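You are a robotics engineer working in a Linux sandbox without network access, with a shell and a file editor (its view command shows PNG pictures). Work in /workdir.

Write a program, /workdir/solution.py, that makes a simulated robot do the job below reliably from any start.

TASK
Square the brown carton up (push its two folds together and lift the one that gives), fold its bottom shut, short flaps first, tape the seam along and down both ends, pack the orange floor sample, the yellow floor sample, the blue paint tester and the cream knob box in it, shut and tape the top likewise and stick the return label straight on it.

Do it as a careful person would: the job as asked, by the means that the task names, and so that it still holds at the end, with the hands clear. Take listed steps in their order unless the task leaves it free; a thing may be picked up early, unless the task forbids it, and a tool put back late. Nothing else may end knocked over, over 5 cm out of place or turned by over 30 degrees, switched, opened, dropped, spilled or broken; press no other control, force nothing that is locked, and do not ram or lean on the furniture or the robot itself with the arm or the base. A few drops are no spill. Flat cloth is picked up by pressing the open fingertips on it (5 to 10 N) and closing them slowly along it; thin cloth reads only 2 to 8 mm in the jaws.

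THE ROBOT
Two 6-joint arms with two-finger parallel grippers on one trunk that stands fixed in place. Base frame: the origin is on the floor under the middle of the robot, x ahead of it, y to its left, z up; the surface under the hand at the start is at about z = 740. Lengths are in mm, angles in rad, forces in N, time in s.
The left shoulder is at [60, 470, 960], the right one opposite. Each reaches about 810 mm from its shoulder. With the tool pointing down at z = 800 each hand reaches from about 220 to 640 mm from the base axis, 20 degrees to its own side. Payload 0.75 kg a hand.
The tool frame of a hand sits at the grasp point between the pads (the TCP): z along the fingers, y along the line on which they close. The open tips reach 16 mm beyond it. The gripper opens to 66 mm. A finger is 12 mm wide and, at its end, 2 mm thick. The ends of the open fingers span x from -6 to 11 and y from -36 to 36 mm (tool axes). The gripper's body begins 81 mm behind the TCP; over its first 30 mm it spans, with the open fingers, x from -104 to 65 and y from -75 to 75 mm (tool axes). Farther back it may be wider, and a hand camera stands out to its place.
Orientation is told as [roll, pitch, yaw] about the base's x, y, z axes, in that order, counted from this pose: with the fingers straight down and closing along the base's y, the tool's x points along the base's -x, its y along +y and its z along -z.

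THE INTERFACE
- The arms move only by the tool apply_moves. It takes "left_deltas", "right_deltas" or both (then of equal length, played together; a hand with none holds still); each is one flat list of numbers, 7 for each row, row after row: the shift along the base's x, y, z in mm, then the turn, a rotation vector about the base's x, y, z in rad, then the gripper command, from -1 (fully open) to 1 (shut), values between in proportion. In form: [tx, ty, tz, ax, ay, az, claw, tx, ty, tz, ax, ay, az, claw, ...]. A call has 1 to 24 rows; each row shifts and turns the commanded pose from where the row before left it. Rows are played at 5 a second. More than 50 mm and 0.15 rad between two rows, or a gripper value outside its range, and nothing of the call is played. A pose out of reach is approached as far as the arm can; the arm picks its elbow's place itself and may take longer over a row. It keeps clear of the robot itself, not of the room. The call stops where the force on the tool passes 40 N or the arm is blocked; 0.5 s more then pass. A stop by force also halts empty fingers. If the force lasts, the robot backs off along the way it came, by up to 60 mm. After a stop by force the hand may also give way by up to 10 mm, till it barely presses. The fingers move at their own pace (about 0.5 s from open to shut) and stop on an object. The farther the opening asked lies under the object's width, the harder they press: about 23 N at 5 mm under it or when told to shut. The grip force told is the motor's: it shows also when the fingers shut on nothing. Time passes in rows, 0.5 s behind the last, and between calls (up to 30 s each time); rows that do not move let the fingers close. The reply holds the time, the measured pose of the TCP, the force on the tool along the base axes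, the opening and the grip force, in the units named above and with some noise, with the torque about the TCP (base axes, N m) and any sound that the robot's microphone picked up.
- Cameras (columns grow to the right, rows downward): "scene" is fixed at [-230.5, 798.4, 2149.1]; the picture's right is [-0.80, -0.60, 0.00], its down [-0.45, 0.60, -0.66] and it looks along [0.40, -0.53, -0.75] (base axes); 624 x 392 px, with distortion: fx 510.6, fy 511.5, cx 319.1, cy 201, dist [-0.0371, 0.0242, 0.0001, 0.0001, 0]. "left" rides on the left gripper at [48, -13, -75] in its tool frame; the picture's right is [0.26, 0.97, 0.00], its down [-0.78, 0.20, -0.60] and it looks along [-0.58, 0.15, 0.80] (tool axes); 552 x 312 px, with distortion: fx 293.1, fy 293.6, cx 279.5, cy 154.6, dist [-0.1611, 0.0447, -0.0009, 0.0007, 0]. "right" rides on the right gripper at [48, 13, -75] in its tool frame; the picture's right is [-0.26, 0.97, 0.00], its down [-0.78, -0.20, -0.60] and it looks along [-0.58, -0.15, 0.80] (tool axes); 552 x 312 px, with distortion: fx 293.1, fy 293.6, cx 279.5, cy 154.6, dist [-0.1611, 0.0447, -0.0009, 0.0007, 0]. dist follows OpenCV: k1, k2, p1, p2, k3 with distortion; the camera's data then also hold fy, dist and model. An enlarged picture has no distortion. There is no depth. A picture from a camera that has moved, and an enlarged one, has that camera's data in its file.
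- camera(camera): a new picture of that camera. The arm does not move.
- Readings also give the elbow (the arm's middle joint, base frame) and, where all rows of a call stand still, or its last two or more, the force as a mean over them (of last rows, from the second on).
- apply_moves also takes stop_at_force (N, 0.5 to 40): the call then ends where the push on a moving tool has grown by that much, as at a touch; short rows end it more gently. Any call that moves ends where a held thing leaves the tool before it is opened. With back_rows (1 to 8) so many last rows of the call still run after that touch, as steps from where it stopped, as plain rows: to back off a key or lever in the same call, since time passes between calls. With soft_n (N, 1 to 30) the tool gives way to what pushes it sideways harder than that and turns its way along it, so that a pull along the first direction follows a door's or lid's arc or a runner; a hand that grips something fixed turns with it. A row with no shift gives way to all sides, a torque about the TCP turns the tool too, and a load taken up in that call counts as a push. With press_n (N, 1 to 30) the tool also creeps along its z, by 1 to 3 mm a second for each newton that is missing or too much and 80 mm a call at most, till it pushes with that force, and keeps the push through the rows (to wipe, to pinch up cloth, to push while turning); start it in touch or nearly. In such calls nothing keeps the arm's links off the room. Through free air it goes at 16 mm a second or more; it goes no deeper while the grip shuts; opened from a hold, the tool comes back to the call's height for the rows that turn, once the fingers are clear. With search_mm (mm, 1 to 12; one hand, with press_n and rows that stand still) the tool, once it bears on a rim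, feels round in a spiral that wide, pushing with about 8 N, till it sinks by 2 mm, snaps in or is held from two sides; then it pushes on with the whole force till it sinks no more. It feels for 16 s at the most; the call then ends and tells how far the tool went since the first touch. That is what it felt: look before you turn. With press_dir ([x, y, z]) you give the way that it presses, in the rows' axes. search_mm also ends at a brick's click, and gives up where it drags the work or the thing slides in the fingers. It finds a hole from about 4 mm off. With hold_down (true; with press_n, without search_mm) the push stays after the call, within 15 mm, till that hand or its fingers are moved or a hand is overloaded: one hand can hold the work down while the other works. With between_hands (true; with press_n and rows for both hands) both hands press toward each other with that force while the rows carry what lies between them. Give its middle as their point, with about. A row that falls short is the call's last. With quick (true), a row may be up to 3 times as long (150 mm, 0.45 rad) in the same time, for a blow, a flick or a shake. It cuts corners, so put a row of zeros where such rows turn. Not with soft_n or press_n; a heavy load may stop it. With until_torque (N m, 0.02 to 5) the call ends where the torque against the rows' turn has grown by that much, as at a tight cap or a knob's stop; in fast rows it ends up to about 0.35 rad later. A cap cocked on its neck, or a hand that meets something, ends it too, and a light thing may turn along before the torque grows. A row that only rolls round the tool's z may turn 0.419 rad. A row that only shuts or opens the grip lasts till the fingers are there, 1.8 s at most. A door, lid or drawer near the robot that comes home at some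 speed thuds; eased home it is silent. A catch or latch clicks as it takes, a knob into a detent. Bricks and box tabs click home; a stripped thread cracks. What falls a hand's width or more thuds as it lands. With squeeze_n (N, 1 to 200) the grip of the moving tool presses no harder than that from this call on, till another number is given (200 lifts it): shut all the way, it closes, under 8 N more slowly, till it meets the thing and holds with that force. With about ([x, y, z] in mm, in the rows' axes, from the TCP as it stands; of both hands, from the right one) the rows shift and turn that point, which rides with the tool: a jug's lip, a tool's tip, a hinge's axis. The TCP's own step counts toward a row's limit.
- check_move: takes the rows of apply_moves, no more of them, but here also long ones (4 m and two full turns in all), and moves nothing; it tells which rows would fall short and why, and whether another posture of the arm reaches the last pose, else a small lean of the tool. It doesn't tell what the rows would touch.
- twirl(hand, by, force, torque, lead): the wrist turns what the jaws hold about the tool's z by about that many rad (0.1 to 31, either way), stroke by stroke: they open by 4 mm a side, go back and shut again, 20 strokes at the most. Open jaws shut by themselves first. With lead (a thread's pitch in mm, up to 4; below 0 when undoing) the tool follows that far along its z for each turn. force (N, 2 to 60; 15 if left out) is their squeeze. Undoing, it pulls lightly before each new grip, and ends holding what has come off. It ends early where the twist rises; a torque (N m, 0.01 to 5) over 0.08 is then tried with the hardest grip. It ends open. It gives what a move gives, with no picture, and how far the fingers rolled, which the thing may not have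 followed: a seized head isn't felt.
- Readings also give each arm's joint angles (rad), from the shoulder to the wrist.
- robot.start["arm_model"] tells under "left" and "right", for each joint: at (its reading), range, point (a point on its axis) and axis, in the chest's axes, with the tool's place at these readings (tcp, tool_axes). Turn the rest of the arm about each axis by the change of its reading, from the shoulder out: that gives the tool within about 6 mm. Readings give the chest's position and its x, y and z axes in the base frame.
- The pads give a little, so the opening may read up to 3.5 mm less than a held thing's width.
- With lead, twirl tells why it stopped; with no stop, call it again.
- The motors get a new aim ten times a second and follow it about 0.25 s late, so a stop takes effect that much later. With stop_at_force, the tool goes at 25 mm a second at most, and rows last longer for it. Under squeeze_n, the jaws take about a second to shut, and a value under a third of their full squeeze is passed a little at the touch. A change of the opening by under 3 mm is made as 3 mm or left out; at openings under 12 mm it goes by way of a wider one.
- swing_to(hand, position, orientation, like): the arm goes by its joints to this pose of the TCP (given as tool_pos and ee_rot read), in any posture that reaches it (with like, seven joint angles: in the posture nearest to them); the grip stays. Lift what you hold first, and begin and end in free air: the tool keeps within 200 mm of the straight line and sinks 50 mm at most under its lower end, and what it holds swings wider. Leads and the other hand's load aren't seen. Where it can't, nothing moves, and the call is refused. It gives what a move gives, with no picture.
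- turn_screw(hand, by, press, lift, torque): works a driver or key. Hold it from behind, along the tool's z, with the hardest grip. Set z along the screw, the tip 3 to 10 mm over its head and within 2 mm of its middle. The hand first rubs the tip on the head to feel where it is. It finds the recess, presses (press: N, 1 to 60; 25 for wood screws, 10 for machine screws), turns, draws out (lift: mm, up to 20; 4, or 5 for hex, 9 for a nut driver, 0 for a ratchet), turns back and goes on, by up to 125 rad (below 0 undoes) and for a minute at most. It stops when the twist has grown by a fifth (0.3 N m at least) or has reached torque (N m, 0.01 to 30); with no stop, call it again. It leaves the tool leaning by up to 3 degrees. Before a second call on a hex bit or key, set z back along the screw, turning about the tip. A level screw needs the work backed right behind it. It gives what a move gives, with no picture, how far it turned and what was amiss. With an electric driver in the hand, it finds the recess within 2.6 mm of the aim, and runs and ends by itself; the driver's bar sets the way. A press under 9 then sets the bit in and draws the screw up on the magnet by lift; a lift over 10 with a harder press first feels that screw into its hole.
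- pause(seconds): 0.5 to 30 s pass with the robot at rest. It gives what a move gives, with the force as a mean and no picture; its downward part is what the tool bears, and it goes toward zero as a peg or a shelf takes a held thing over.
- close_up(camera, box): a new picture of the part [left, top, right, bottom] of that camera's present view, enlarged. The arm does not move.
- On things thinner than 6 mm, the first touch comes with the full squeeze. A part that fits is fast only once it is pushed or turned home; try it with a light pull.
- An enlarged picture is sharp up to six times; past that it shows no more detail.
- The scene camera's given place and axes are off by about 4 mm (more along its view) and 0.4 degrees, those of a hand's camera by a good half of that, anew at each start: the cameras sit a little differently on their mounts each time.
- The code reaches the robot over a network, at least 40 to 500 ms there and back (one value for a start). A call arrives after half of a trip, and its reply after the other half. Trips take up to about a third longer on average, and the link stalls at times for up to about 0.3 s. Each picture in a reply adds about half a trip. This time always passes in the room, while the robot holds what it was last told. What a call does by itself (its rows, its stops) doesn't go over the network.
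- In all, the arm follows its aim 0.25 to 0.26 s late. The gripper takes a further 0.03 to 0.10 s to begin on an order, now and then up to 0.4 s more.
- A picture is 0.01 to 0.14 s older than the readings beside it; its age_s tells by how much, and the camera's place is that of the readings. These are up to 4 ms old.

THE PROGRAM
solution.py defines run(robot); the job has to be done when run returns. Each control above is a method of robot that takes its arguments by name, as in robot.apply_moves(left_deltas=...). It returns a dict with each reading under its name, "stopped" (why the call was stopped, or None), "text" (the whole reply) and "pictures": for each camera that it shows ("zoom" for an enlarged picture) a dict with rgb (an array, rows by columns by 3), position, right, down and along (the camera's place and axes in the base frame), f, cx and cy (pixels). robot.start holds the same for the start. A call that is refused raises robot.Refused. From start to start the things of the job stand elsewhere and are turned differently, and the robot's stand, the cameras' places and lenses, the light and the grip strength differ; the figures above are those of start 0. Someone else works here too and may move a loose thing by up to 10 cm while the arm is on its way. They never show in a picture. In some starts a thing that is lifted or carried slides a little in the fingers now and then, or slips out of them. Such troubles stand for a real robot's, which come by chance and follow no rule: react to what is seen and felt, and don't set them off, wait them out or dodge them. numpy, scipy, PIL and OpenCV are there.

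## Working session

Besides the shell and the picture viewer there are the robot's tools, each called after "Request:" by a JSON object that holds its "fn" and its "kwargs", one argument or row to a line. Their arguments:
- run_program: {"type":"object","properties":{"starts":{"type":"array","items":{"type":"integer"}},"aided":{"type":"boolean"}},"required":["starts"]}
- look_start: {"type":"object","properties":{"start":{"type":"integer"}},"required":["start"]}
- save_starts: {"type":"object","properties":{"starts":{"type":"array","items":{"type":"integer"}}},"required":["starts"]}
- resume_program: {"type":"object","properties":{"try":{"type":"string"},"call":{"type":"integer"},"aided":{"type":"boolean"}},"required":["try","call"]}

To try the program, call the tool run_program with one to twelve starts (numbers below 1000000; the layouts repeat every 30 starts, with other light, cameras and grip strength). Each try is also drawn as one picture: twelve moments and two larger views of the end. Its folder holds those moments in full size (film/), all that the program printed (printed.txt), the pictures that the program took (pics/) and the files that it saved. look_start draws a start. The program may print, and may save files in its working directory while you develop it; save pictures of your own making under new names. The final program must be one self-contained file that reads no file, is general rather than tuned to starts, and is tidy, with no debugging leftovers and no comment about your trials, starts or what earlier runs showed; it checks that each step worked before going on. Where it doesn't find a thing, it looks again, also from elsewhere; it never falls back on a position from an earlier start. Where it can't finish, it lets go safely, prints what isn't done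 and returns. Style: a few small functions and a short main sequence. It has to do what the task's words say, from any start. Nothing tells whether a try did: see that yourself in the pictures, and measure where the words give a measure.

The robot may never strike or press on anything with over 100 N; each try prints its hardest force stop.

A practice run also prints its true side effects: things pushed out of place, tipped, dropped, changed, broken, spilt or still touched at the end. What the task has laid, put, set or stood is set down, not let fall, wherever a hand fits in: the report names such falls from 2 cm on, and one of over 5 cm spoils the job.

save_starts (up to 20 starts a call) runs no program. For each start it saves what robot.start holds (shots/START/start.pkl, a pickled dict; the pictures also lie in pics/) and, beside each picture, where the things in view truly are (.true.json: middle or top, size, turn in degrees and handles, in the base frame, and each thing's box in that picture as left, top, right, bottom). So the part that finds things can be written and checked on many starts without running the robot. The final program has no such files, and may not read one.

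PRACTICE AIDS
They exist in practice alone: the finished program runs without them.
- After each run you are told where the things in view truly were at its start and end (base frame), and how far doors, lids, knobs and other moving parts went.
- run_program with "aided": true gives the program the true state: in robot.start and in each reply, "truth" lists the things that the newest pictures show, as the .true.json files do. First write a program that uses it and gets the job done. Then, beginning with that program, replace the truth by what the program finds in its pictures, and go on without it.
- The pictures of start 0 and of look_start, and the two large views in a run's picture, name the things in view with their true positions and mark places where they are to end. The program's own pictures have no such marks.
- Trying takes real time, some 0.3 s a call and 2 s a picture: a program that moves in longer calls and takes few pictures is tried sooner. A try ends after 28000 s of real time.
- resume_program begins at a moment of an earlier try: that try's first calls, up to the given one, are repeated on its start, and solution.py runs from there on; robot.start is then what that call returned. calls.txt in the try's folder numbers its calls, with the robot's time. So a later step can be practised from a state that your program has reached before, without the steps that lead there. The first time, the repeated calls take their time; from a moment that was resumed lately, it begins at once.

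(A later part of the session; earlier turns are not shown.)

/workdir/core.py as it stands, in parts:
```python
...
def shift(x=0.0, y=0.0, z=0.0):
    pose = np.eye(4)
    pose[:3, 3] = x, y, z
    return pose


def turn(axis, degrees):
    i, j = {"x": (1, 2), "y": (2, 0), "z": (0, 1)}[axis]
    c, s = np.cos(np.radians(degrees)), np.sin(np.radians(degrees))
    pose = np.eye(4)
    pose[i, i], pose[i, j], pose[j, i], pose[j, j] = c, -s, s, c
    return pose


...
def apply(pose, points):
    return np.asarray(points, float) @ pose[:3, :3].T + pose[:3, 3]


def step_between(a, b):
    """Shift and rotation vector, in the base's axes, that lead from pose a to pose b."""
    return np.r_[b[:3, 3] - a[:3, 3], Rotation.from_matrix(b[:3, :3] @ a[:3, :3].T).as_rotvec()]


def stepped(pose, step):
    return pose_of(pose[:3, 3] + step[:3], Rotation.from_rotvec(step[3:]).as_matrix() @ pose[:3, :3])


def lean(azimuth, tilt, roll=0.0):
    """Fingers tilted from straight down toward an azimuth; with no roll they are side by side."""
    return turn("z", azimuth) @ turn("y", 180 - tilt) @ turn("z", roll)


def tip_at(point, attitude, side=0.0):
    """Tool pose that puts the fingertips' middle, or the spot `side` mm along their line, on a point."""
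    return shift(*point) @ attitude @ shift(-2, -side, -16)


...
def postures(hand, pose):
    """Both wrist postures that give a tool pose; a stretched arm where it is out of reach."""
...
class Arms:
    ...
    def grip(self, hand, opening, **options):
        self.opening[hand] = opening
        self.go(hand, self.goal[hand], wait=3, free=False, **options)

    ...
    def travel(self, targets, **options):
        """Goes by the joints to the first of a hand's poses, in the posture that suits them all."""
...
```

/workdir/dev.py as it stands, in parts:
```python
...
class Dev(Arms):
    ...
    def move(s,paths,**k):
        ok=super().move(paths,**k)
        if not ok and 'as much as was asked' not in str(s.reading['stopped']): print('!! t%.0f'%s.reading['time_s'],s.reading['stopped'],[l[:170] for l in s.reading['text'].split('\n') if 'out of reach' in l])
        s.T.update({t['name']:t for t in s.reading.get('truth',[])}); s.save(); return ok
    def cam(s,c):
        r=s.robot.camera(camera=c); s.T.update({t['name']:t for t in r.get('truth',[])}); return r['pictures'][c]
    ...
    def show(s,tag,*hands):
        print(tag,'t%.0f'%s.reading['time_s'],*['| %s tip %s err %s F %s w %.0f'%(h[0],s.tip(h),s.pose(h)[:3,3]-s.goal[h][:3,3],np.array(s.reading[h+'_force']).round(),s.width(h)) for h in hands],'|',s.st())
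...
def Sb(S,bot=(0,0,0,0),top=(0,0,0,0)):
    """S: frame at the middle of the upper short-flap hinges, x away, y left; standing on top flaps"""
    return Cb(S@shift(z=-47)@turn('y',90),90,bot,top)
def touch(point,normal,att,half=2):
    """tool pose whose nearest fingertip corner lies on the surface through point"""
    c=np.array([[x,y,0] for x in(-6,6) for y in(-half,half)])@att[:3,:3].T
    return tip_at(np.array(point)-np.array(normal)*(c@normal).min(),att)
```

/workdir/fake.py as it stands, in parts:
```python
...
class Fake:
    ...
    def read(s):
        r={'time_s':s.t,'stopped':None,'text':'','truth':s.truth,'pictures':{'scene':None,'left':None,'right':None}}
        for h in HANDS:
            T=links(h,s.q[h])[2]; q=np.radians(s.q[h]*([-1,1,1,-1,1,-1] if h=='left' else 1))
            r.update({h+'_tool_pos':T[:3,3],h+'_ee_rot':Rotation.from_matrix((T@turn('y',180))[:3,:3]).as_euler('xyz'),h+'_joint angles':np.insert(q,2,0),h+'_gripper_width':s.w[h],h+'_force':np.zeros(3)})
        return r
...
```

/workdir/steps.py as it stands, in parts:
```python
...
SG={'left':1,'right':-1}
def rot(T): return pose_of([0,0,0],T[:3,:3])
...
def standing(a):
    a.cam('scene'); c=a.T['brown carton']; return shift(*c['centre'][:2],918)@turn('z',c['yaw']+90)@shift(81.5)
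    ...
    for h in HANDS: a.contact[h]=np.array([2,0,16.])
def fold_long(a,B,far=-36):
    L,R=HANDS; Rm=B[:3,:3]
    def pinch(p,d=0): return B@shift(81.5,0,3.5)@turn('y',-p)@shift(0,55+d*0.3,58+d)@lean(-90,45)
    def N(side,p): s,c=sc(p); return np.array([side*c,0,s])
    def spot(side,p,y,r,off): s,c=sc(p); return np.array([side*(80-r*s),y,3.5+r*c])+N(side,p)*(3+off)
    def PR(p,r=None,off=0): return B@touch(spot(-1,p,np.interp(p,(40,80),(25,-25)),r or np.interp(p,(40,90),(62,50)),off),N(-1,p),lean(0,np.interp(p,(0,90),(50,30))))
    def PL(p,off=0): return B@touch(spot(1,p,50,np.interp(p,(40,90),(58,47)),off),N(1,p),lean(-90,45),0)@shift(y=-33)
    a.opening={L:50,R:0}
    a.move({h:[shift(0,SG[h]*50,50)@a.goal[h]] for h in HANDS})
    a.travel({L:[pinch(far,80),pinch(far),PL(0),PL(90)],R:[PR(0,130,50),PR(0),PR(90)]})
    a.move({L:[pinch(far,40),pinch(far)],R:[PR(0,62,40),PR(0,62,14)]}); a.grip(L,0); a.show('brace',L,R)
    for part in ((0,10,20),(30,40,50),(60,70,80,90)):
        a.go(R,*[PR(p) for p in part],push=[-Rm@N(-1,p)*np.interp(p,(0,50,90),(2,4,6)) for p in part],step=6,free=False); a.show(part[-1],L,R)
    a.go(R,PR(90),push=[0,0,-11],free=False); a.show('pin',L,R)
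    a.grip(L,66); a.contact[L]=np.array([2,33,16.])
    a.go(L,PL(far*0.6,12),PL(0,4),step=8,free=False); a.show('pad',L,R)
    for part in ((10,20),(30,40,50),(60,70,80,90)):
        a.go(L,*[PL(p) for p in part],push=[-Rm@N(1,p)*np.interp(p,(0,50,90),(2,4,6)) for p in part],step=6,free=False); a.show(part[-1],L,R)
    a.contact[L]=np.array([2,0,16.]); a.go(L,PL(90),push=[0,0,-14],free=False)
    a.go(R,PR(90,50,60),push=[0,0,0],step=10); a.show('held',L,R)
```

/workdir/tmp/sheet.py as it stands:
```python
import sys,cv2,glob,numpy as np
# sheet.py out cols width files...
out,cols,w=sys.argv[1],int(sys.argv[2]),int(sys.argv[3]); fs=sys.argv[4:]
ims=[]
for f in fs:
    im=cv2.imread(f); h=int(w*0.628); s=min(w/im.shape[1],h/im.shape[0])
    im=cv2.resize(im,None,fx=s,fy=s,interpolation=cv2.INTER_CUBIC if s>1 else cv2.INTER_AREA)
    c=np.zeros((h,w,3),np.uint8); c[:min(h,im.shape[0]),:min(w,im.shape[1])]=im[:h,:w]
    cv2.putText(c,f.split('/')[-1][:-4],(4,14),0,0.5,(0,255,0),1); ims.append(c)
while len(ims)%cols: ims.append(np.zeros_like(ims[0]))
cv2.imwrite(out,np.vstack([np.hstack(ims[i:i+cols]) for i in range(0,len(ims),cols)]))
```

```bash
cd /workdir
python3 - <<'E'
import re
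s=open('/workdir/steps.py').read()
s=s[:s.index('def fold_long')]
s+='''SIDE={'left':-1,'right':1}
def flap(B,side,p): return B@shift(side*80,0,3.5)@turn('y',-side*p)
def crease_long(a,B,start):
    def P(h,p,d=0): return flap(B,SIDE[h],p)@shift(SIDE[h]*1.5,SG[h]*82,62)@lean(-90*SG[h],55)@shift(z=-d)
    a.opening={h:50 for h in HANDS}; A=np.linspace(0,1,10)
    path={h:[P(h,start[h]+s*(70-start[h])) for s in A] for h in HANDS}
    a.travel({h:[P(h,start[h],80)]+path[h] for h in HANDS})
    a.move({h:[P(h,start[h])] for h in HANDS},step=15); a.move({h:[P(h,start[h])] for h in HANDS}); a.show('near',*HANDS)
    a.opening={h:0 for h in HANDS}; a.move({h:[a.goal[h]] for h in HANDS},wait=3,free=False); a.show('pinch',*HANDS)
    for k in (1,4,7):
        a.move({h:path[h][k:k+3] for h in HANDS},push={h:[0,0,-3] for h in HANDS},step=8,free=False); a.show(k,*HANDS)
    a.move({h:[a.goal[h]] for h in HANDS},wait=10,free=False)
    return P
def shut_long(a,B,P):
    L,R=HANDS
    def N(side,p): return flap(B,side,p)[:3,0]*side
    def spot(side,p,y,r,off): return apply(flap(B,side,p),[side*(3+off),y,r])
    def PR(p,off=0): return touch(spot(1,p,-30,55,off),N(1,p),rot(B)@lean(90,35))
    def PL(p,off=0): return touch(spot(-1,p,45,np.interp(p,(40,90),(55,47)),off),N(-1,p),rot(B)@lean(-90,45),0)@shift(y=33)
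    a.go(R,P(R,55),P(R,38),push=[0,0,0],step=8,free=False); a.grip(R,24); a.go(R,P(R,38,60)); a.show('R off',L,R)
    a.opening[R]=0
    a.go(R,shift(z=60)@PR(33,15),PR(33,15)); a.show('R near',L,R)
    for part in ((33,45,55),(65,75,90)):
        a.go(R,*[PR(p) for p in part],push=[[0,0,-np.interp(p,(30,90),(2,7))] for p in part],step=6,free=False); a.show(part[-1],L,R)
    a.go(R,PR(90),push=[0,0,-10],free=False); a.show('pin',L,R)
    a.go(L,P(L,55),P(L,38),push=[0,0,0],step=8,free=False); a.grip(L,24); a.go(L,P(L,38,60)); a.show('L off',L,R)
    a.opening[L]=66; a.contact[L]=np.array([2,-33,16.])
    a.go(L,shift(z=60)@PL(33,15),PL(33,15)); a.show('L near',L,R)
    for part in ((33,45,55),(65,75,90)):
        a.go(L,*[PL(p) for p in part],push=[[0,0,-np.interp(p,(30,90),(2,7))] for p in part],step=6,free=False); a.show(part[-1],L,R)
    a.contact[L]=np.array([2,0,16.]); a.go(L,PL(90),push=[0,0,-14],free=False)
    a.go(R,PR(90,60),push=[0,0,0],step=10); a.show('held',L,R)
'''
open('/workdir/steps.py','w').write(s)
E
cat > solution.py <<'E'
import sys
sys.path.insert(0,'/workdir')
from steps import *
def run(robot):
    a=Dev(robot)
    B=standing(a); print(B[:3,3]); a.move({h:[shift(0,SG[h]*50,60)@a.goal[h]] for h in HANDS})
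    P=crease_long(a,B,{'left':0,'right':-36}); a.cam('scene'); shut_long(a,B,P); a.cam('scene'); a.cam('left')
E
cat > tmp/f.py <<'E'
import sys; sys.path.insert(0,'/workdir')
from fake import *
import solution, steps
B=shift(381.6,-83.2,918)@turn('z',30)
q={h:max(postures(h,B@tip_at([0,steps.SG[h]*110,70],lean(-90*steps.SG[h],28,-90*steps.SG[h]))),key=lambda q:q[4]) for h in HANDS}
f=Fake(q,truth=[{'name':'brown carton','centre':[311,-124,871],'yaw':-60}])
f.things=lambda:{k:v for k,v in Sb(B).items() if k in('front','back','left','right')}
solution.run(f)
print(lean(-90,45)[:3,1])
E
python3 tmp/f.py
```

```text
[381.6 -83.2 918. ]
   call 2 swing right
   call 3 {'right': (-26, '[  19.   67.   11. -116. -125.  126.]')}
   call 4 {'right': (-25, '[  20.   68.   11. -116. -124.  126.]')}
   call 5 {'right': (-20, '[  24.   70.   11. -117. -119.  126.]')}
near |    call 6 {'right': (-20, '[  24.   70.   11. -117. -119.  126.]')}
pinch |    call 7 {'right': (-18, '[  23.   68.   11. -119. -117.  121.]')}
1 | 4 |    call 9 {'left-room': (2, 'f+1_3', 'left'), 'right-room': (7, 'f+1_3', 'right')}
7 |    call 10 {'left-room': (-1, 'f+1_3', 'left'), 'right-room': (1, 'f+1_3', 'right')}
R off |    call 14 {'right': (-4, '[  33.   46.   27. -144. -103.  102.]')}
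R near | 55 | 90 | pin | L off | L near | 55 | 90 |    call 24 {'left-room': (4, 'f+1_4', 'left')}
held | [1. 0. 0.]
```

```bash
cd /workdir; python3 - <<'E'
s=open('/workdir/steps.py').read()
s=s.replace('''def crease_long(a,B,start):
    def P(h,p,d=0): return flap(B,SIDE[h],p)@shift(SIDE[h]*1.5,SG[h]*82,62)@lean(-90*SG[h],55)@shift(z=-d)
    a.opening={h:50 for h in HANDS}; A=np.linspace(0,1,10)
    path={h:[P(h,start[h]+s*(70-start[h])) for s in A] for h in HANDS}
    a.travel({h:[P(h,start[h],80)]+path[h] for h in HANDS})
    a.move({h:[P(h,start[h])] for h in HANDS},step=15); a.move({h:[P(h,start[h])] for h in HANDS}); a.show('near',*HANDS)''','''def crease_long(a,B0,B1,start):
    def P(h,p,d=0,B=B1): return flap(B,SIDE[h],p)@shift(SIDE[h]*1.5,SG[h]*82,62)@lean(-90*SG[h],55)@shift(z=-d)
    a.opening={h:50 for h in HANDS}; A=np.linspace(0,1,10)
    path={h:[P(h,start[h]+s*(70-start[h]),0,shift(z=6*np.sin(np.pi*s)**.5)@stepped(B0,s*step_between(B0,B1))) for s in A] for h in HANDS}
    a.travel({h:[path[h][0]@shift(z=-80)]+path[h] for h in HANDS})
    a.move({h:path[h][:1] for h in HANDS},step=15); a.move({h:path[h][:1] for h in HANDS}); a.show('near',*HANDS)''').replace("a.move({h:path[h][k:k+3] for h in HANDS},push={h:[0,0,-3] for h in HANDS},step=8","a.move({h:path[h][k:k+3] for h in HANDS},step=8")
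open('/workdir/steps.py','w').write(s)
E
cat > solution.py <<'E'
import sys
sys.path.insert(0,'/workdir')
from steps import *
def run(robot):
    a=Dev(robot)
    B0=standing(a); print(B0[:3,3]); a.move({h:[shift(0,SG[h]*70,70)@a.goal[h]] for h in HANDS}); B=shift(395,-75,918)@turn('z',30)
    P=crease_long(a,B0,B,{'left':0,'right':-36}); B=standing(a); print(B[:3,3]); shut_long(a,B,P); a.cam('scene'); a.cam('left')
E
cat > tmp/f.py <<'E'
import sys; sys.path.insert(0,'/workdir')
from fake import *
import solution, steps
B=shift(394,-46,918)@turn('z',0); B1=shift(395,-75,918)@turn('z',30)
q={h:max(postures(h,B@tip_at([0,steps.SG[h]*110,70],lean(-90*steps.SG[h],28,-90*steps.SG[h]))),key=lambda q:q[4]) for h in HANDS}
f=Fake(q)
L=[B1,B]; solution.standing=lambda a:L.pop()
f.things=lambda:{k:v for k,v in Sb(B if f.n<6 else B1).items() if k in('front','back','left','right')}
solution.run(f)
E
python3 tmp/f.py; grep -n "" runs/051_start20/calls.txt | tail -4
```

```text
[394. -46. 918.]
   call 2 swing right
   call 3 {'right': (2, '[  12.   46.   48. -119.  -97.  123.]')}
   call 4 {'right': (4, '[  13.   45.   50. -119.  -95.  122.]')}
near | pinch | 1 | 4 | 7 |    call 10 {'left-room': (3, 'f+1_3', 'left'), 'right-room': (3, 'f+1_3', 'right')}
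[395. -75. 918.]
R off |    call 14 {'right': (-12, '[  33.   55.   11. -143. -109.  106.]')}
R near | 55 | 90 | pin | L off | L near | 55 | 90 |    call 24 {'left-room': (4, 'f+1_4', 'left')}
held | 88:88 171.1 s apply_moves
89:89 181.7 s pause
90:90 181.7 s camera
91:91 182.7 s apply_moves
```

```bash
cd /workdir; cat > tmp/t.py <<'E'
import sys; sys.path.insert(0,'/workdir')
from steps import *
B0=shift(394,-46,918); B1=shift(395,-75,918)@turn('z',30); start={'left':0,'right':-36}
for tilt,roll in((55,0),(55,180),(65,0)):
  def P(h,p,d=0,B=B1): return flap(B,SIDE[h],p)@shift(SIDE[h]*1.5,SG[h]*82,62)@lean(-90*SG[h],tilt,roll)@shift(z=-d)
  for h in HANDS:
    print(h,tilt,roll)
    for s in(0,.25,.5,.75,1):
        print('  ',postures(h,P(h,start[h]+s*(70-start[h]),0,stepped(B0,s*step_between(B0,B1)))).round().tolist())
E
python3 tmp/t.py
```

```text
left 55 0
   [[-47.0, 10.0, 110.0, -70.0, 37.0, 94.0], [-47.0, 10.0, 110.0, 110.0, -37.0, -86.0]]
   [[-46.0, 14.0, 105.0, -72.0, 41.0, 77.0], [-46.0, 14.0, 105.0, 108.0, -41.0, -103.0]]
   [[-45.0, 19.0, 103.0, -81.0, 45.0, 67.0], [-45.0, 19.0, 103.0, 99.0, -45.0, -113.0]]
   [[-44.0, 23.0, 104.0, -95.0, 48.0, 64.0], [-44.0, 23.0, 104.0, 85.0, -48.0, -116.0]]
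   [[-45.0, 28.0, 107.0, -114.0, 53.0, 65.0], [-45.0, 28.0, 107.0, 66.0, -53.0, -115.0]]
right 55 0
   [[19.0, 46.0, 57.0, 62.0, 87.0, -61.0], [19.0, 46.0, 57.0, -118.0, -87.0, 119.0]]
   [[22.0, 35.0, 69.0, 58.0, 76.0, -87.0], [22.0, 35.0, 69.0, -122.0, -76.0, 93.0]]
   [[23.0, 26.0, 86.0, 63.0, 62.0, -120.0], [23.0, 26.0, 86.0, -117.0, -62.0, 60.0]]
   [[22.0, 23.0, 100.0, 81.0, 56.0, -164.0], [22.0, 23.0, 100.0, -99.0, -56.0, 16.0]]
   [[20.0, 29.0, 106.0, 99.0, 66.0, 152.0], [20.0, 29.0, 106.0, -81.0, -66.0, -28.0]]
left 55 180
   [[-47.0, 10.0, 110.0, -70.0, 37.0, -86.0], [-47.0, 10.0, 110.0, 110.0, -37.0, 94.0]]
   [[-46.0, 14.0, 105.0, -72.0, 41.0, -103.0], [-46.0, 14.0, 105.0, 108.0, -41.0, 77.0]]
   [[-45.0, 19.0, 103.0, -81.0, 45.0, -113.0], [-45.0, 19.0, 103.0, 99.0, -45.0, 67.0]]
   [[-44.0, 23.0, 104.0, -95.0, 48.0, -116.0], [-44.0, 23.0, 104.0, 85.0, -48.0, 64.0]]
   [[-45.0, 28.0, 107.0, -114.0, 53.0, -115.0], [-45.0, 28.0, 107.0, 66.0, -53.0, 65.0]]
right 55 180
   [[19.0, 46.0, 57.0, 62.0, 87.0, 119.0], [19.0, 46.0, 57.0, -118.0, -87.0, -61.0]]
   [[22.0, 35.0, 69.0, 58.0, 76.0, 93.0], [22.0, 35.0, 69.0, -122.0, -76.0, -87.0]]
   [[23.0, 26.0, 86.0, 63.0, 62.0, 60.0], [23.0, 26.0, 86.0, -117.0, -62.0, -120.0]]
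   [[22.0, 23.0, 100.0, 81.0, 56.0, 16.0], [22.0, 23.0, 100.0, -99.0, -56.0, -164.0]]
   [[20.0, 29.0, 106.0, 99.0, 66.0, -28.0], [20.0, 29.0, 106.0, -81.0, -66.0, 152.0]]
left 65 0
   [[-45.0, 11.0, 115.0, -93.0, 40.0, 117.0], [-45.0, 11.0, 115.0, 87.0, -40.0, -63.0]]
   [[-45.0, 14.0, 111.0, -94.0, 40.0, 98.0], [-45.0, 14.0, 111.0, 86.0, -40.0, -82.0]]
   [[-46.0, 18.0, 110.0, -102.0, 42.0, 87.0], [-46.0, 18.0, 110.0, 78.0, -42.0, -93.0]]
   [[-47.0, 22.0, 111.0, -116.0, 45.0, 82.0], [-47.0, 22.0, 111.0, 64.0, -45.0, -98.0]]
   [[-49.0, 27.0, 113.0, -133.0, 50.0, 79.0], [-49.0, 27.0, 113.0, 47.0, -50.0, -101.0]]
right 65 0
   [[18.0, 42.0, 68.0, 72.0, 81.0, -70.0], [18.0, 42.0, 68.0, -108.0, -81.0, 110.0]]
   [[20.0, 35.0, 75.0, 69.0, 75.0, -95.0], [20.0, 35.0, 75.0, -111.0, -75.0, 85.0]]
   [[21.0, 29.0, 86.0, 73.0, 69.0, -128.0], [21.0, 29.0, 86.0, -107.0, -69.0, 52.0]]
   [[20.0, 28.0, 96.0, 83.0, 68.0, -166.0], [20.0, 28.0, 96.0, -97.0, -68.0, 14.0]]
   [[18.0, 34.0, 98.0, 92.0, 76.0, 157.0], [18.0, 34.0, 98.0, -88.0, -76.0, -23.0]]
```

```bash
cd /workdir; python3 - <<'E'
s=open('/workdir/steps.py').read()
s=s.replace("@lean(-90*SG[h],55)@shift(z=-d)","@lean(-90*SG[h],55,90-90*SG[h])@shift(z=-d)")
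s=s.replace("rot(B)@lean(90,35))","rot(B)@lean(90,30))")
s=s.replace("a.go(R,shift(z=60)@PR(33,15),PR(33,15)); a.show","a.go(R,shift(z=70)@a.goal[R]); a.travel({R:[shift(z=60)@PR(33,15),PR(33),PR(90)]}); a.go(R,PR(33,15)); a.show")
open('/workdir/steps.py','w').write(s)
E
python3 tmp/f.py; python3 - <<'E'
import sys; sys.path.insert(0,'/workdir')
from steps import *
B=shift(395,-75,918)@turn('z',30)
for az,t,r in((90,30,0),(90,30,180),(60,30,0),(45,20,0),(0,5,0),(90,30,90),(90,30,-90)):
    print(az,t,r,postures('right',B@tip_at([50,-30,50],lean(az,t,r))).round().tolist())
E
```

```text
[394. -46. 918.]
near | pinch | 1 | 4 | 7 |    call 9 {'left-room': (3, 'f+1_3', 'left'), 'right-room': (4, 'f-1_3', 'right')}
[395. -75. 918.]
R off |    call 15 {'right': (-2, '[ 34.  49.  21.  31. 105. -76.]')}
   call 16 {'right': (5, '[ 34.  46.  29.  31. 100. -79.]')}
R near | 55 | 90 | pin | L off | L near | 55 | 90 |    call 26 {'left-room': (4, 'f+1_4', 'left')}
held | 90 30 0 [[34.0, 40.0, 49.0, 30.0, 89.0, -86.0], [34.0, 40.0, 49.0, -150.0, -89.0, 94.0]]
90 30 180 [[34.0, 40.0, 49.0, 30.0, 89.0, 93.0], [34.0, 40.0, 49.0, -150.0, -89.0, -87.0]]
60 30 0 [[36.0, 27.0, 71.0, 26.0, 65.0, -61.0], [36.0, 27.0, 71.0, -154.0, -65.0, 119.0]]
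45 20 0 [[41.0, 29.0, 66.0, 12.0, 69.0, -37.0], [41.0, 29.0, 66.0, -168.0, -69.0, 143.0]]
0 5 0 [[46.0, 41.0, 42.0, -1.0, 92.0, 15.0], [46.0, 41.0, 42.0, 179.0, -92.0, -165.0]]
90 30 90 [[34.0, 41.0, 48.0, 30.0, 89.0, 4.0], [34.0, 41.0, 48.0, -150.0, -89.0, -176.0]]
90 30 -90 [[34.0, 40.0, 50.0, 30.0, 88.0, -176.0], [34.0, 40.0, 50.0, -150.0, -88.0, 4.0]]
```

```bash
cd /workdir; sed -i 's/rot(B)@lean(90,30))/rot(B)@lean(70,35))/' steps.py; python3 tmp/f.py
```

```text
[394. -46. 918.]
near | pinch | 1 | 4 | 7 |    call 9 {'left-room': (3, 'f+1_3', 'left'), 'right-room': (4, 'f-1_3', 'right')}
[395. -75. 918.]
R off | R near | 55 | 90 | pin | L off | L near | 55 | 90 |    call 25 {'left-room': (4, 'f+1_4', 'left')}
held | 
```

Request:
{"fn": "resume_program", "kwargs": {
  "try": "051_start20",
  "call": 91,
  "aided": true
}}

```text
start 20: the program ran to its end; ended at 237 s after 31 calls; force stops 0; side effects: sample carton back bottom is still touched; sample carton front bottom is still touched; picture: runs/054_start20/film.png
truly, at the start (base frame, mm): brown carton middle [428.0, 70.0, 742.0], turned -90.0 degrees; orange floor sample middle [304.0, 298.0, 750.0], turned 29.0 degrees; brown carton inside top [383.0, 70.0, 823.0], turned -90.0 degrees; yellow floor sample middle [416.0, 275.0, 750.0], turned -92.0 degrees; blue paint tester middle [637.0, 248.0, 760.0], turned 18.0 degrees; cream knob box middle [484.0, 366.0, 759.0], turned -83.0 degrees; return label middle [648.0, -200.0, 815.0], turned -90.0 degrees; brown carton back bottom flap middle [337.0, -90.0, 751.0], turned to 0.0 degrees (shut 90.0, open 0.0); brown carton front bottom flap middle [337.0, 70.0, 742.0], turned to 0.0 degrees (shut 90.0, open 0.0); brown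 carton back wall middle [428.0, -90.0, 751.0], turned to 178.0 degrees (shut 90.0, open 0.0); brown carton left bottom flap middle [341.0, 100.0, 748.0], turned to 0.0 degrees (shut 90.0, open 0.0); brown carton left wall middle [428.0, 100.0, 748.0], turned to 2.0 degrees (shut 90.0, open 0.0); brown carton left top flap middle [515.0, 100.0, 748.0], turned to 0.0 degrees (shut 90.0, open 0.0); brown carton back top flap middle [519.0, -90.0, 751.0], turned to 0.0 degrees (shut 90.0, open 0.0); brown carton front top flap middle [519.0, 70.0, 742.0], turned to 0.0 degrees (shut 90.0, open 0.0); red tape gun middle [452.0, -318.0, 769.0], turned 5.0 degrees
truly, at the end (base frame, mm): brown carton middle [309.0, -119.0, 871.0], turned -67.0 degrees; orange floor sample middle [304.0, 298.0, 750.0], turned 29.0 degrees; brown carton inside top [384.0, -87.0, 916.0], turned -67.0 degrees; yellow floor sample middle [416.0, 275.0, 750.0], turned -92.0 degrees; blue paint tester middle [637.0, 248.0, 760.0], turned 18.0 degrees; cream knob box middle [484.0, 366.0, 759.0], turned -83.0 degrees; return label middle [648.0, -200.0, 815.0], turned -90.0 degrees; brown carton left bottom flap middle [356.0, -25.0, 916.0], turned to 93.4 degrees (shut 90.0, open 0.0); brown carton back bottom flap middle [424.0, -76.0, 922.0], turned to 90.4 degrees (shut 90.0, open 0.0); brown carton left wall middle [341.0, 13.0, 871.0], turned to 87.8 degrees (shut 90.0, open 0.0); brown carton front bottom flap middle [346.0, -103.0, 922.0], turned to 90.4 degrees (shut 90.0, open 0.0); brown carton right bottom flap middle [415.0, -155.0, 916.0], turned to 93.4 degrees (shut 90.0, open 0.0); brown carton back wall middle [461.0, -60.0, 871.0], turned to 92.2 degrees (shut 90.0, open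 0.0); brown carton right wall middle [429.0, -192.0, 872.0], turned to 87.8 degrees (shut 90.0, open 0.0); brown carton left top flap middle [341.0, 13.0, 784.0], turned to -0.2 degrees (shut 90.0, open 0.0); brown carton back top flap middle [462.0, -60.0, 780.0], turned to -0.4 degrees (shut 90.0, open 0.0)
truly, parts that move: brown carton back bottom flap turns from 90 (shut) to 0 (open) degrees: 0 at the start, -36.4 to 90.4 on the way, 90.4 at the end; brown carton front bottom flap turns from 90 (shut) to 0 (open) degrees: 0 at the start, 0 to 90.4 on the way, 90.4 at the end; brown carton back wall turns from 90 (shut) to 0 (open) degrees: 178 at the start, 90.8 to 178 on the way, 92.2 at the end; brown carton left bottom flap turns from 90 (shut) to 0 (open) degrees: 0 at the start, 0 to 93.6 on the way, 93.4 at the end; brown carton left wall turns from 90 (shut) to 0 (open) degrees: 2 at the start, 2 to 89.2 on the way, 87.8 at the end; brown carton left top flap turns from 90 (shut) to 0 (open) degrees: 0 at the start, -0.2 to 0 on the way, -0.2 at the end; brown carton back top flap turns from 90 (shut) to 0 (open) degrees: 0 at the start, -4.2 to 3.6 on the way, -0.4 at the end; brown carton front top flap turns from 90 (shut) to 0 (open) degrees: 0 at the start, 0 to 6.5 on the way, 1.3 at the end
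6 -0.9  1.7] F [-1.  2.  5.] w 3 | r tip [ 458.3 -124.3  943. ] err [ 4.  -5.3  1.4] F [ 2. -1.  4.] w 3 | [321.0, -113.0, 871.0] -64.0 90  bbf:64 btf:4 fbf:63 lbf:94 lw:88 rbf:94 rw:88
[394.3 -77.3 918. ]
R off t210 | l tip [329.3 -31.6 941.6] err [-2.8 -1.1  1.5] F [-0.  0.  1.] w 2 | r tip [ 477.3 -165.5  985.1] err [ 1.1 -2.5 -7.5] F [ 8.  3. -2.] w 24 | [318.0, -114.0, 875.0] -65.0 91  bbf:29 fbf:67 ftf:1 lbf:94 lw:88 rbf:94
R near t218 | l tip [327.7 -32.2 940.2] err [-4.4 -1.7  0.1] F [-0.  0.  2.] w 2 | r tip [466.7 -72.6 971.6] err [-2.7  1.5 -8.4] F [7. 4. 2.] w 0 | [316.0, -115.0, 874.0] -65.0 91  bbf:29 fbf:67 ftf:1 lbf:93 lw:88 rbf:93
55 t220 | l tip [325.3 -33.2 939.6] err [-6.7 -2.7 -0.4] F [-1. -0.  1.] w 2 | r tip [445.6 -90.3 962.8] err [ 2.6 -3.4  3.4] F [8. 6. 3.] w 0 | [314.0, -115.0, 873.0] -65.0 90  bbf:48 btf:-1 fbf:68 ftf:1 lbf:93 lw:88 rbf:93
90 t222 | l tip [323.1 -33.7 938.5] err [-8.8 -3.3 -1.5] F [-3.  1. -0.] w 2 | r tip [437.4 -96.9 948. ] err [ 6.8 -4.  19.9] F [ 8.  3. 17.] w 0 | [312.0, -116.0, 872.0] -65.0 90  bbf:66 btf:-3 fbf:68 ftf:2 lbf:93 lw:88 rbf:93
pin t222 | l tip [323.1 -33.5 938.1] err [-8.8 -3.1 -1.9] F [-2.  0. -1.] w 2 | r tip [437.3 -97.  947.7] err [ 6.7 -4.1 19.6] F [ 6.  4. 20.] w 0 | [311.0, -116.0, 872.0] -65.0 90  bbf:67 btf:-3 fbf:68 ftf:2 lbf:93 lw:88 rbf:93
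L off t227 | l tip [312.9  12.6 989.2] err [ 1.9 -1.5 -0.5] F [ 3. -6. -2.] w 24 | r tip [ 433.9 -103.5  928.7] err [  3.7 -10.    0.8] F [3. 1. 6.] w 0 | [306.0, -121.0, 871.0] -67.0 90  bbf:89 btf:-3 fbf:39 ftf:4 lbf:93 lw:88 rbf:93
L near t230 | l tip [340.6 -51.2 977.1] err [-3.1  0.5 -1.5] F [ 1. -2.  2.] w 66 | r tip [ 433.3 -103.6  927.9] err [  3.1 -10.1   0.1] F [1. 1. 7.] w 0 | [306.0, -121.0, 871.0] -67.0 90  bbf:90 btf:-3 fbf:39 ftf:4 lbf:93 lw:88 rbf:93
55 t232 | l tip [359.  -43.2 953.7] err [-8.5 -3.  -3.2] F [-1. -2.  5.] w 66 | r tip [ 433.2 -103.6  927.6] err [  3.  -10.1  -0.2] F [3. 1. 8.] w 0 | [306.0, -121.0, 871.0] -67.0 90  bbf:90 btf:-3 fbf:64 ftf:4 lbf:93 lw:88 rbf:93
90 t234 | l tip [364.6 -38.9 930. ] err [-9.8 -2.1  1.3] F [-4.  0. 14.] w 66 | r tip [ 433.3 -103.8  927.5] err [  3.1 -10.3  -0.3] F [ 3. -0.  6.] w 0 | [306.0, -121.0, 871.0] -67.0 90  bbf:90 btf:-3 fbf:89 ftf:4 lbf:93 lw:88 rbf:93
held t237 | l tip [368.  -37.2 929.7] err [-6.5 -0.4  0.9] F [ 0. -1. 19.] w 66 | r tip [431.9 -95.7 994.3] err [ 1.9 -2.5  6.3] F [ 3.  2. -1.] w 0 | [309.0, -119.0, 871.0] -67.0 90  bbf:90 fbf:90 ftf:1 lbf:93 lw:88 rbf:93
```

```bash
cd /workdir; head -8 runs/054_start20/printed.txt | cut -c1-250; tail -2 runs/054_start20/calls.txt
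```

```text
[393.5 -46.  918. ]
near t195 | l tip [313.7  23.6 973.1] err [ 1.7 -0.4  0.4] F [-2.  4. -1.] w 50 | r tip [ 506.  -112.8  964.8] err [-0.8  0.9  0.1] F [0. 0. 3.] w 50 | [312.0, -46.0, 871.0] -90.0 90  bbf:-36 lbf:94 lw:88 rbf:94 rw:88
pinch t197 | l tip [313.6  21.9 974.4] err [ 1.5 -2.1  1.6] F [1. 1. 2.] w 2 | r tip [ 505.7 -112.9  963.6] err [-1.1  0.8 -1.2] F [-5. -1.  3.] w 2 | [313.0, -46.0, 872.0] -91.0 90  bbf:-35 fbf:1 lbf:94 lw:89 rbf:94 rw:89
1 t199 | l tip [319.    0.2 977.2] err [-2.8 -2.5  2.6] F [-4.  3.  0.] w 2 | r tip [ 489.1 -111.1  972.7] err [ 2.6 -3.  -8.9] F [10.  4.  1.] w 2 | [311.0, -70.0, 878.0] -81.0 92  btf:2 fbf:18 lbf:94 lw:88 rbf:94 rw:88
4 t200 | l tip [324.3 -17.7 964.5] err [-5.3 -3.3  1.5] F [-0. -1.  4.] w 2 | r tip [ 467.3 -114.5  964.9] err [ 2.7 -2.6 -7.8] F [ 8.  4. -2.] w 2 | [313.0, -95.0, 879.0] -71.0 93  bbf:35 btf:2 fbf:41 lbf:94 lw:88 rbf:94 rw:88
7 t202 | l tip [329.5 -31.4 941.6] err [-2.6 -0.9  1.7] F [-1.  2.  5.] w 3 | r tip [ 458.3 -124.3  943. ] err [ 4.  -5.3  1.4] F [ 2. -1.  4.] w 3 | [321.0, -113.0, 871.0] -64.0 90  bbf:64 btf:4 fbf:63 lbf:94 lw:88 rbf:94 rw:88
[394.3 -77.3 918. ]
R off t210 | l tip [329.3 -31.6 941.6] err [-2.8 -1.1  1.5] F [-0.  0.  1.] w 2 | r tip [ 477.3 -165.5  985.1] err [ 1.1 -2.5 -7.5] F [ 8.  3. -2.] w 24 | [318.0, -114.0, 875.0] -65.0 91  bbf:29 fbf:67 ftf:1 lbf:94 lw:88 rbf:94
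121 236.7 s camera
122 236.8 s camera
```

View /workdir/runs/054_start20/film.png

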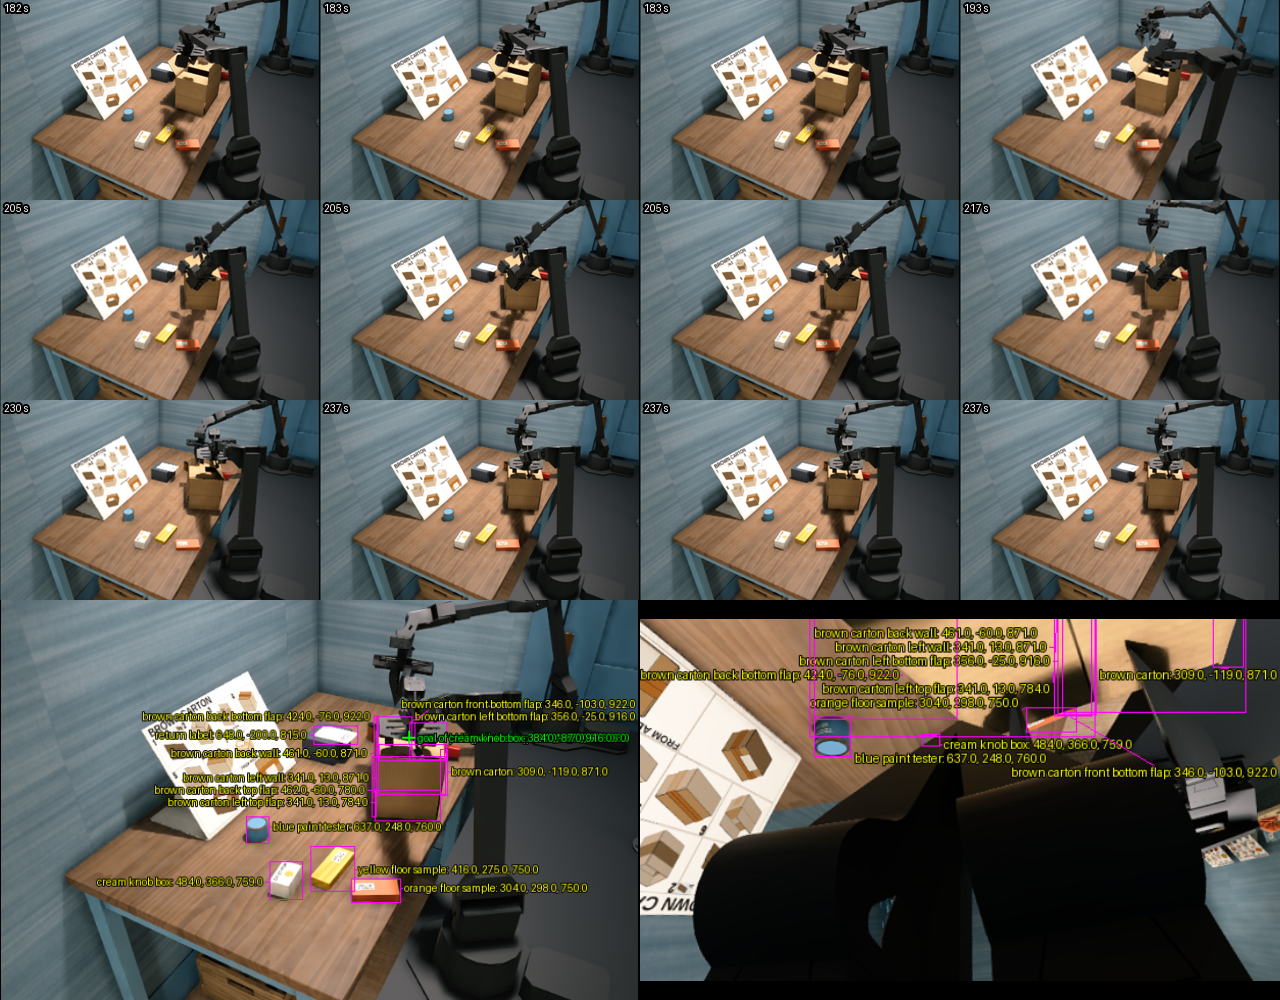

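```bash
cd /workdir; grep -l "gun" runs/*/solution.py; f=$(grep -l "gun" runs/*/solution.py | tail -3); for x in $f; do echo "== $x"; cat $x | cut -c1-240; done | tail -60; python3 -c "
import json
for t in json.load(open('shots/20/pics/000_scene.true.json')) if isinstance(json.load(open('shots/20/pics/000_scene.true.json')),list) else json.load(open('shots/20/pics/000_scene.true.json')).get('things'):
    if 'gun' in t['name'] or 'label' in t['name']: print(t)
" 
```

```text
runs/004_start14/solution.py
runs/017_start20/solution.py
runs/018_start20/solution.py
runs/019_start20/solution.py
runs/020_start20/solution.py
== runs/018_start20/solution.py
import sys,os,pickle
sys.path.insert(0,'/workdir')
from lib import *
def run(robot):
    b=Bot(robot)
    R=lean(0,57,180)
    b.go(left=tip([430,130,790],lean(-60,30)),right=([400,-300,1060],lean(5,0,0)))
    z1=touch(b,'left',[430,130,775],lean(-60,30)); b.go(left=tip([430,130,z1-10],lean(-60,30)),step=6,hold=2)
    b.play({'right':[([400,-260,1060],lean(5,0,a)) for a in(-40,-80,-120)]+[([420,-220,1040],lean(0,30,-150)),([428,-210,1020],R)]},hold=3); b.show('hang',['right']); gun(b); b.cam('right')
    b.go(right=([428,-210,930],R),step=4,stop_at_force=5); b.show('touch',['right']); gun(b)
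    p=b.pose('right')[0]
    b.go(right=([428,-210,p[2]-5],R),step=4,hold=2); b.show('press',['right']); gun(b); zoom_at(b,'scene',[428,-150,780],70)
    for y in(-180,-150,-120,-90):
        b.go(right=([428,y,p[2]-5],R),step=6,hold=2); b.show('roll',['right']); gun(b); print(b.r['right_torque'])
    zoom_at(b,'scene',[428,-120,780],70); b.cam('right'); b.cam('left')
    b.go(right=([428,-90,p[2]+50],R),step=6,hold=2); b.show('lift',['right']); gun(b); zoom_at(b,'scene',[428,-120,780],70); b.cam('left'); print(b.r['text'][-300:])
== runs/019_start20/solution.py
import sys,os,pickle
sys.path.insert(0,'/workdir')
from lib import *
def run(robot):
    b=Bot(robot); b.grip['right']=1
    R=lean(0,57,180); off=np.array([0,-33,207.])
    def at(y,z,a=0): Q=Rx(np.radians(a)); return (np.array([428,y,z+12])+Q@off,Q@R)
    for a,dz in ((0,-14),(25,-12),(-25,-12)):
        b.go(right=at(-170,800,a),step=15,hold=1)
        b.go(right=at(-170,752+dz,a),step=5,hold=3); b.show('press %d'%a,['right']); gun(b)
        b.go(right=at(-70,752+dz,a),step=6,hold=2); b.show('roll',['right']); print(b.r['right_torque'],[l for l in b.r['text'].split('\n') if 'sound' in l or 'hear' in l])
        b.go(right=at(-70,820,a),step=8,hold=2); b.show('lift',['right']); gun(b); zoom_at(b,'scene',[428,-120,780],70)
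== runs/020_start20/solution.py
import sys,os,pickle
sys.path.insert(0,'/workdir')
from lib import *
def run(robot):
    b=Bot(robot); b.grip['right']=1
    R=lean(0,57,180); off=np.array([0,-33,207.])
    def at(y,z,a=0): Q=Rx(np.radians(a)); return (np.array([428,y,z+12-20])+Q@off,Q@R)
    for a,dz in ((0,-14),(25,-12),(-25,-12)):
        b.go(right=at(-170,800,a),step=15,hold=1)
        b.go(right=at(-170,752+dz,a),step=5,hold=3); b.show('press %d'%a,['right']); gun(b)
        b.go(right=at(-70,752+dz,a),step=6,hold=2); b.show('roll',['right']); print(b.r['right_torque'],[l for l in b.r['text'].split('\n') if 'sound' in l or 'hear' in l])
        b.go(right=at(-70,820,a),step=8,hold=2); b.show('lift',['right']); gun(b); zoom_at(b,'scene',[428,-120,780],70)
{'name': 'return label', 'centre': [648.0, -200.0, 815.0], 'size': [76.0, 114.0, 0.0], 'yaw': -90.0, 'tilt': 0, 'foot_top_z': [814.0, 816.0], 'box': [306, 127, 314, 135]}
{'name': 'red tape gun', 'centre': [452.0, -318.0, 769.0], 'size': [307.0, 125.0, 58.0], 'yaw': 5.0, 'tilt': 0, 'foot_top_z': [740.0, 798.0], 'handles': [[360.0, -343.0, 769.0]], 'box': [358, 120, 450, 157]}
```

```bash
cd /workdir; cut -c1-260 runs/017_start20/solution.py; cut -c1-220 runs/017_start20/printed.txt; ls runs/017_start20/pics runs/018_start20/pics runs/004_start14/pics | grep png | tr '\n' ' '
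```

```text
import sys,os,pickle
sys.path.insert(0,'/workdir')
from lib import *
def run(robot):
    b=Bot(robot)
    G=Rz(np.radians(5)); g0=np.array([452,-318,740.])
    R=lean(5,0,0); p=g0+G@[-60,-17,14]
    b.go(left=([330,250,1050],R0))
    b.go(right=tip(p+[0,0,110],R),grip={'right':-0.6}); b.go(right=tip(p+[0,0,60],R),step=15,hold=2); b.cam('right')
    b.go(right=tip(p,R),step=10,hold=2); b.show('down',['right']); b.cam('right')
    b.go(right=tip(p,R),grip={'right':1},hold=4); b.show('grip',['right']); gun(b); b.cam('right')
    b.go(right=tip(p+[0,0,100],R),step=10,hold=3); b.show('up',['right']); gun(b); b.cam('right')
    b.go(right=tip(p+[0,0,250],R),step=20,hold=3); b.show('up',['right']); gun(b); zoom_at(b,'scene',p+[50,0,250],90)
    b.r=robot.pause(seconds=10); gun(b); print(b.r['text'])
down r [ 394.9 -341.3  778.5] err [-0.8 -1.3  8.5] [ 0.8 -0.3 -0.3] F [0.0, -0.2, 2.4] w 53.0 
grip r [ 394.9 -341.3  778.2] err [-0.8 -1.3  8.2] [ 0.8 -0.4 -0.2] F [1.7, -0.2, 7.9] w 21.7 
gun {'centre': [452.0, -319.0, 769.0], 'size': [307.0, 125.0, 58.0], 'yaw': 6.0, 'tilt': 0, 'foot_top_z': [740.0, 798.0], 'handles': [[360.0, -345.0, 769.0]]} []
up r [ 387.  -343.5  863.6] err [-8.7 -3.5 -6.4] [-0.   2.3 -0.1] F [1.5, 0.0, -7.9] w 21.7 
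gun {'centre': [438.0, -321.0, 828.0], 'size': [307.0, 125.0, 58.0], 'yaw': 6.0, 'tilt': 25, 'foot_top_z': [737.0, 919.0], 'handles': [[356.0, -348.0, 867.0]]} []
up r [ 392.5 -341.1 1011.5] err [-3.2 -1.1 -8.5] [-0.   2.4 -0.1] F [1.6, 0.1, -7.8] w 21.7 
gun {'centre': [439.0, -320.0, 967.0], 'size': [307.0, 125.0, 58.0], 'yaw': 6.0, 'tilt': 34, 'foot_top_z': [858.0, 1077.0], 'handles': [[364.0, -345.0, 1019.0]]} []
gun {'centre': [440.0, -320.0, 970.0], 'size': [307.0, 125.0, 58.0], 'yaw': 6.0, 'tilt': 33, 'foot_top_z': [862.0, 1079.0], 'handles': [[365.0, -345.0, 1022.0]]} []
time_s: 26.5
left_tool_pos: [331.8, 248.6, 1052.5]
left_ee_rot: [0.0, 0.0, -0.002]
left_force: [-0.5, 1.4, 0.0]
left_mean force: [-1.07, 1.01, -0.6]
left_torque: [-0.03, -0.02, -0.04]
left_gripper_width: 66.0
left_grip_force: 0.0
left_joint angles: [0.684, -0.03, 0.0, 1.632, 0.0, 1.539, 0.681]
left_elbow: [98.9, 437.9, 1262.1]
right_tool_pos: [393.1, -340.9, 1014.6]
right_ee_rot: [0.005, 0.033, 0.086]
right_force: [2.2, 1.4, -5.7]
right_mean force: [1.8, 0.59, -6.51]
right_torque: [-0.07, 0.2, -0.01]
right_gripper_width: 21.7
right_grip_force: 33.6
right_joint angles: [0.361, 0.024, 0.0, 1.695, 0.014, 1.456, 0.272]
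right_elbow: [123.0, -445.9, 1257.9]
chest position: [0.3, 0.0, 959.9]
chest axes: [[1.0, 0.0, -0.0001], [0.0, 1.0, 0.0], [0.0001, 0.0, 1.0]]
000_left.png 000_right.png 000_scene.png 002_scene.png 000_left.png 000_right.png 000_scene.png 005_right.png 007_right.png 009_scene.png 010_right.png 012_scene.png 013_right.png 015_scene.png 016_scene.png 017_zoom.png 020_scene.png 022_scene.png 031_scene.png 032_right.png 034_scene.png 036_scene.png 037_scene.png 038_zoom.png 040_scene.png 042_scene.png 044_scene.png 046_scene.png 047_scene.png 048_zoom.png 049_right.png 050_left.png 052_scene.png 053_scene.png 054_zoom.png 055_left.png 
```

```bash
cd /workdir; python3 tmp/sheet.py tmp/a.png 2 620 runs/017_start20/pics/005_right.png runs/017_start20/pics/017_zoom.png runs/018_start20/pics/038_zoom.png runs/018_start20/pics/055_left.png; ls tmp/*.png | head -30
```

```text
tmp/a.png
tmp/b.png
tmp/m0.png
tmp/m12.png
tmp/m18.png
tmp/m24.png
tmp/m6.png
```

View /workdir/tmp/a.png

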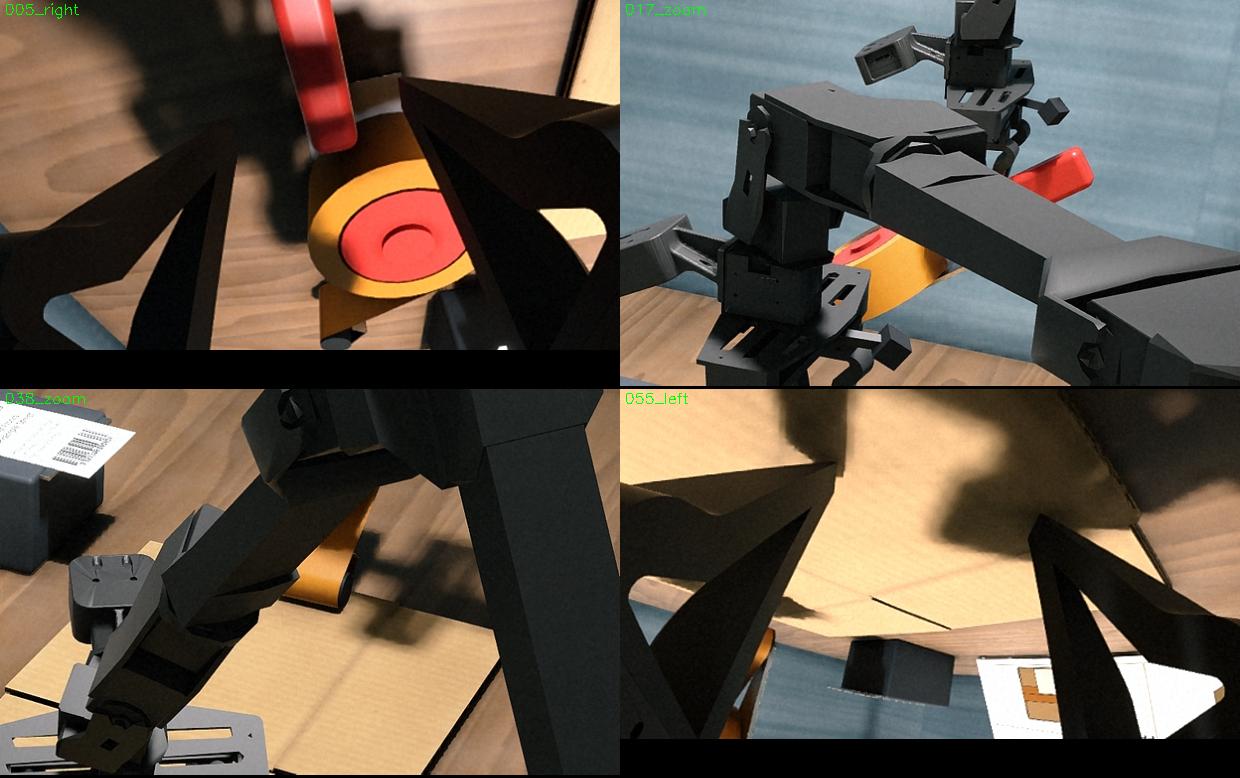

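```bash
cd /workdir; ls runs/00[2-5]*/pics/*.png | grep -v 000_ | tr '\n' ' '; grep -n "gun\|leaf" runs/004_start14/solution.py | cut -c1-200
```

```text
runs/003_start5/pics/001_zoom.png runs/003_start5/pics/002_zoom.png runs/003_start5/pics/003_zoom.png runs/003_start5/pics/004_zoom.png runs/003_start5/pics/006_scene.png runs/004_start14/pics/002_scene.png runs/005_start20/pics/002_scene.png 9:    g=np.array(T['red tape gun']['centre']); print(T['red tape gun'])
```

```bash
cd /workdir; ls runs/001*/pics/*.png runs/000*/pics/*.png 2>/dev/null| tr '\n' ' '; python3 tmp/sheet.py tmp/a.png 2 620 runs/003_start5/pics/00[1-4]_zoom.png
```

```text
(no output)
```

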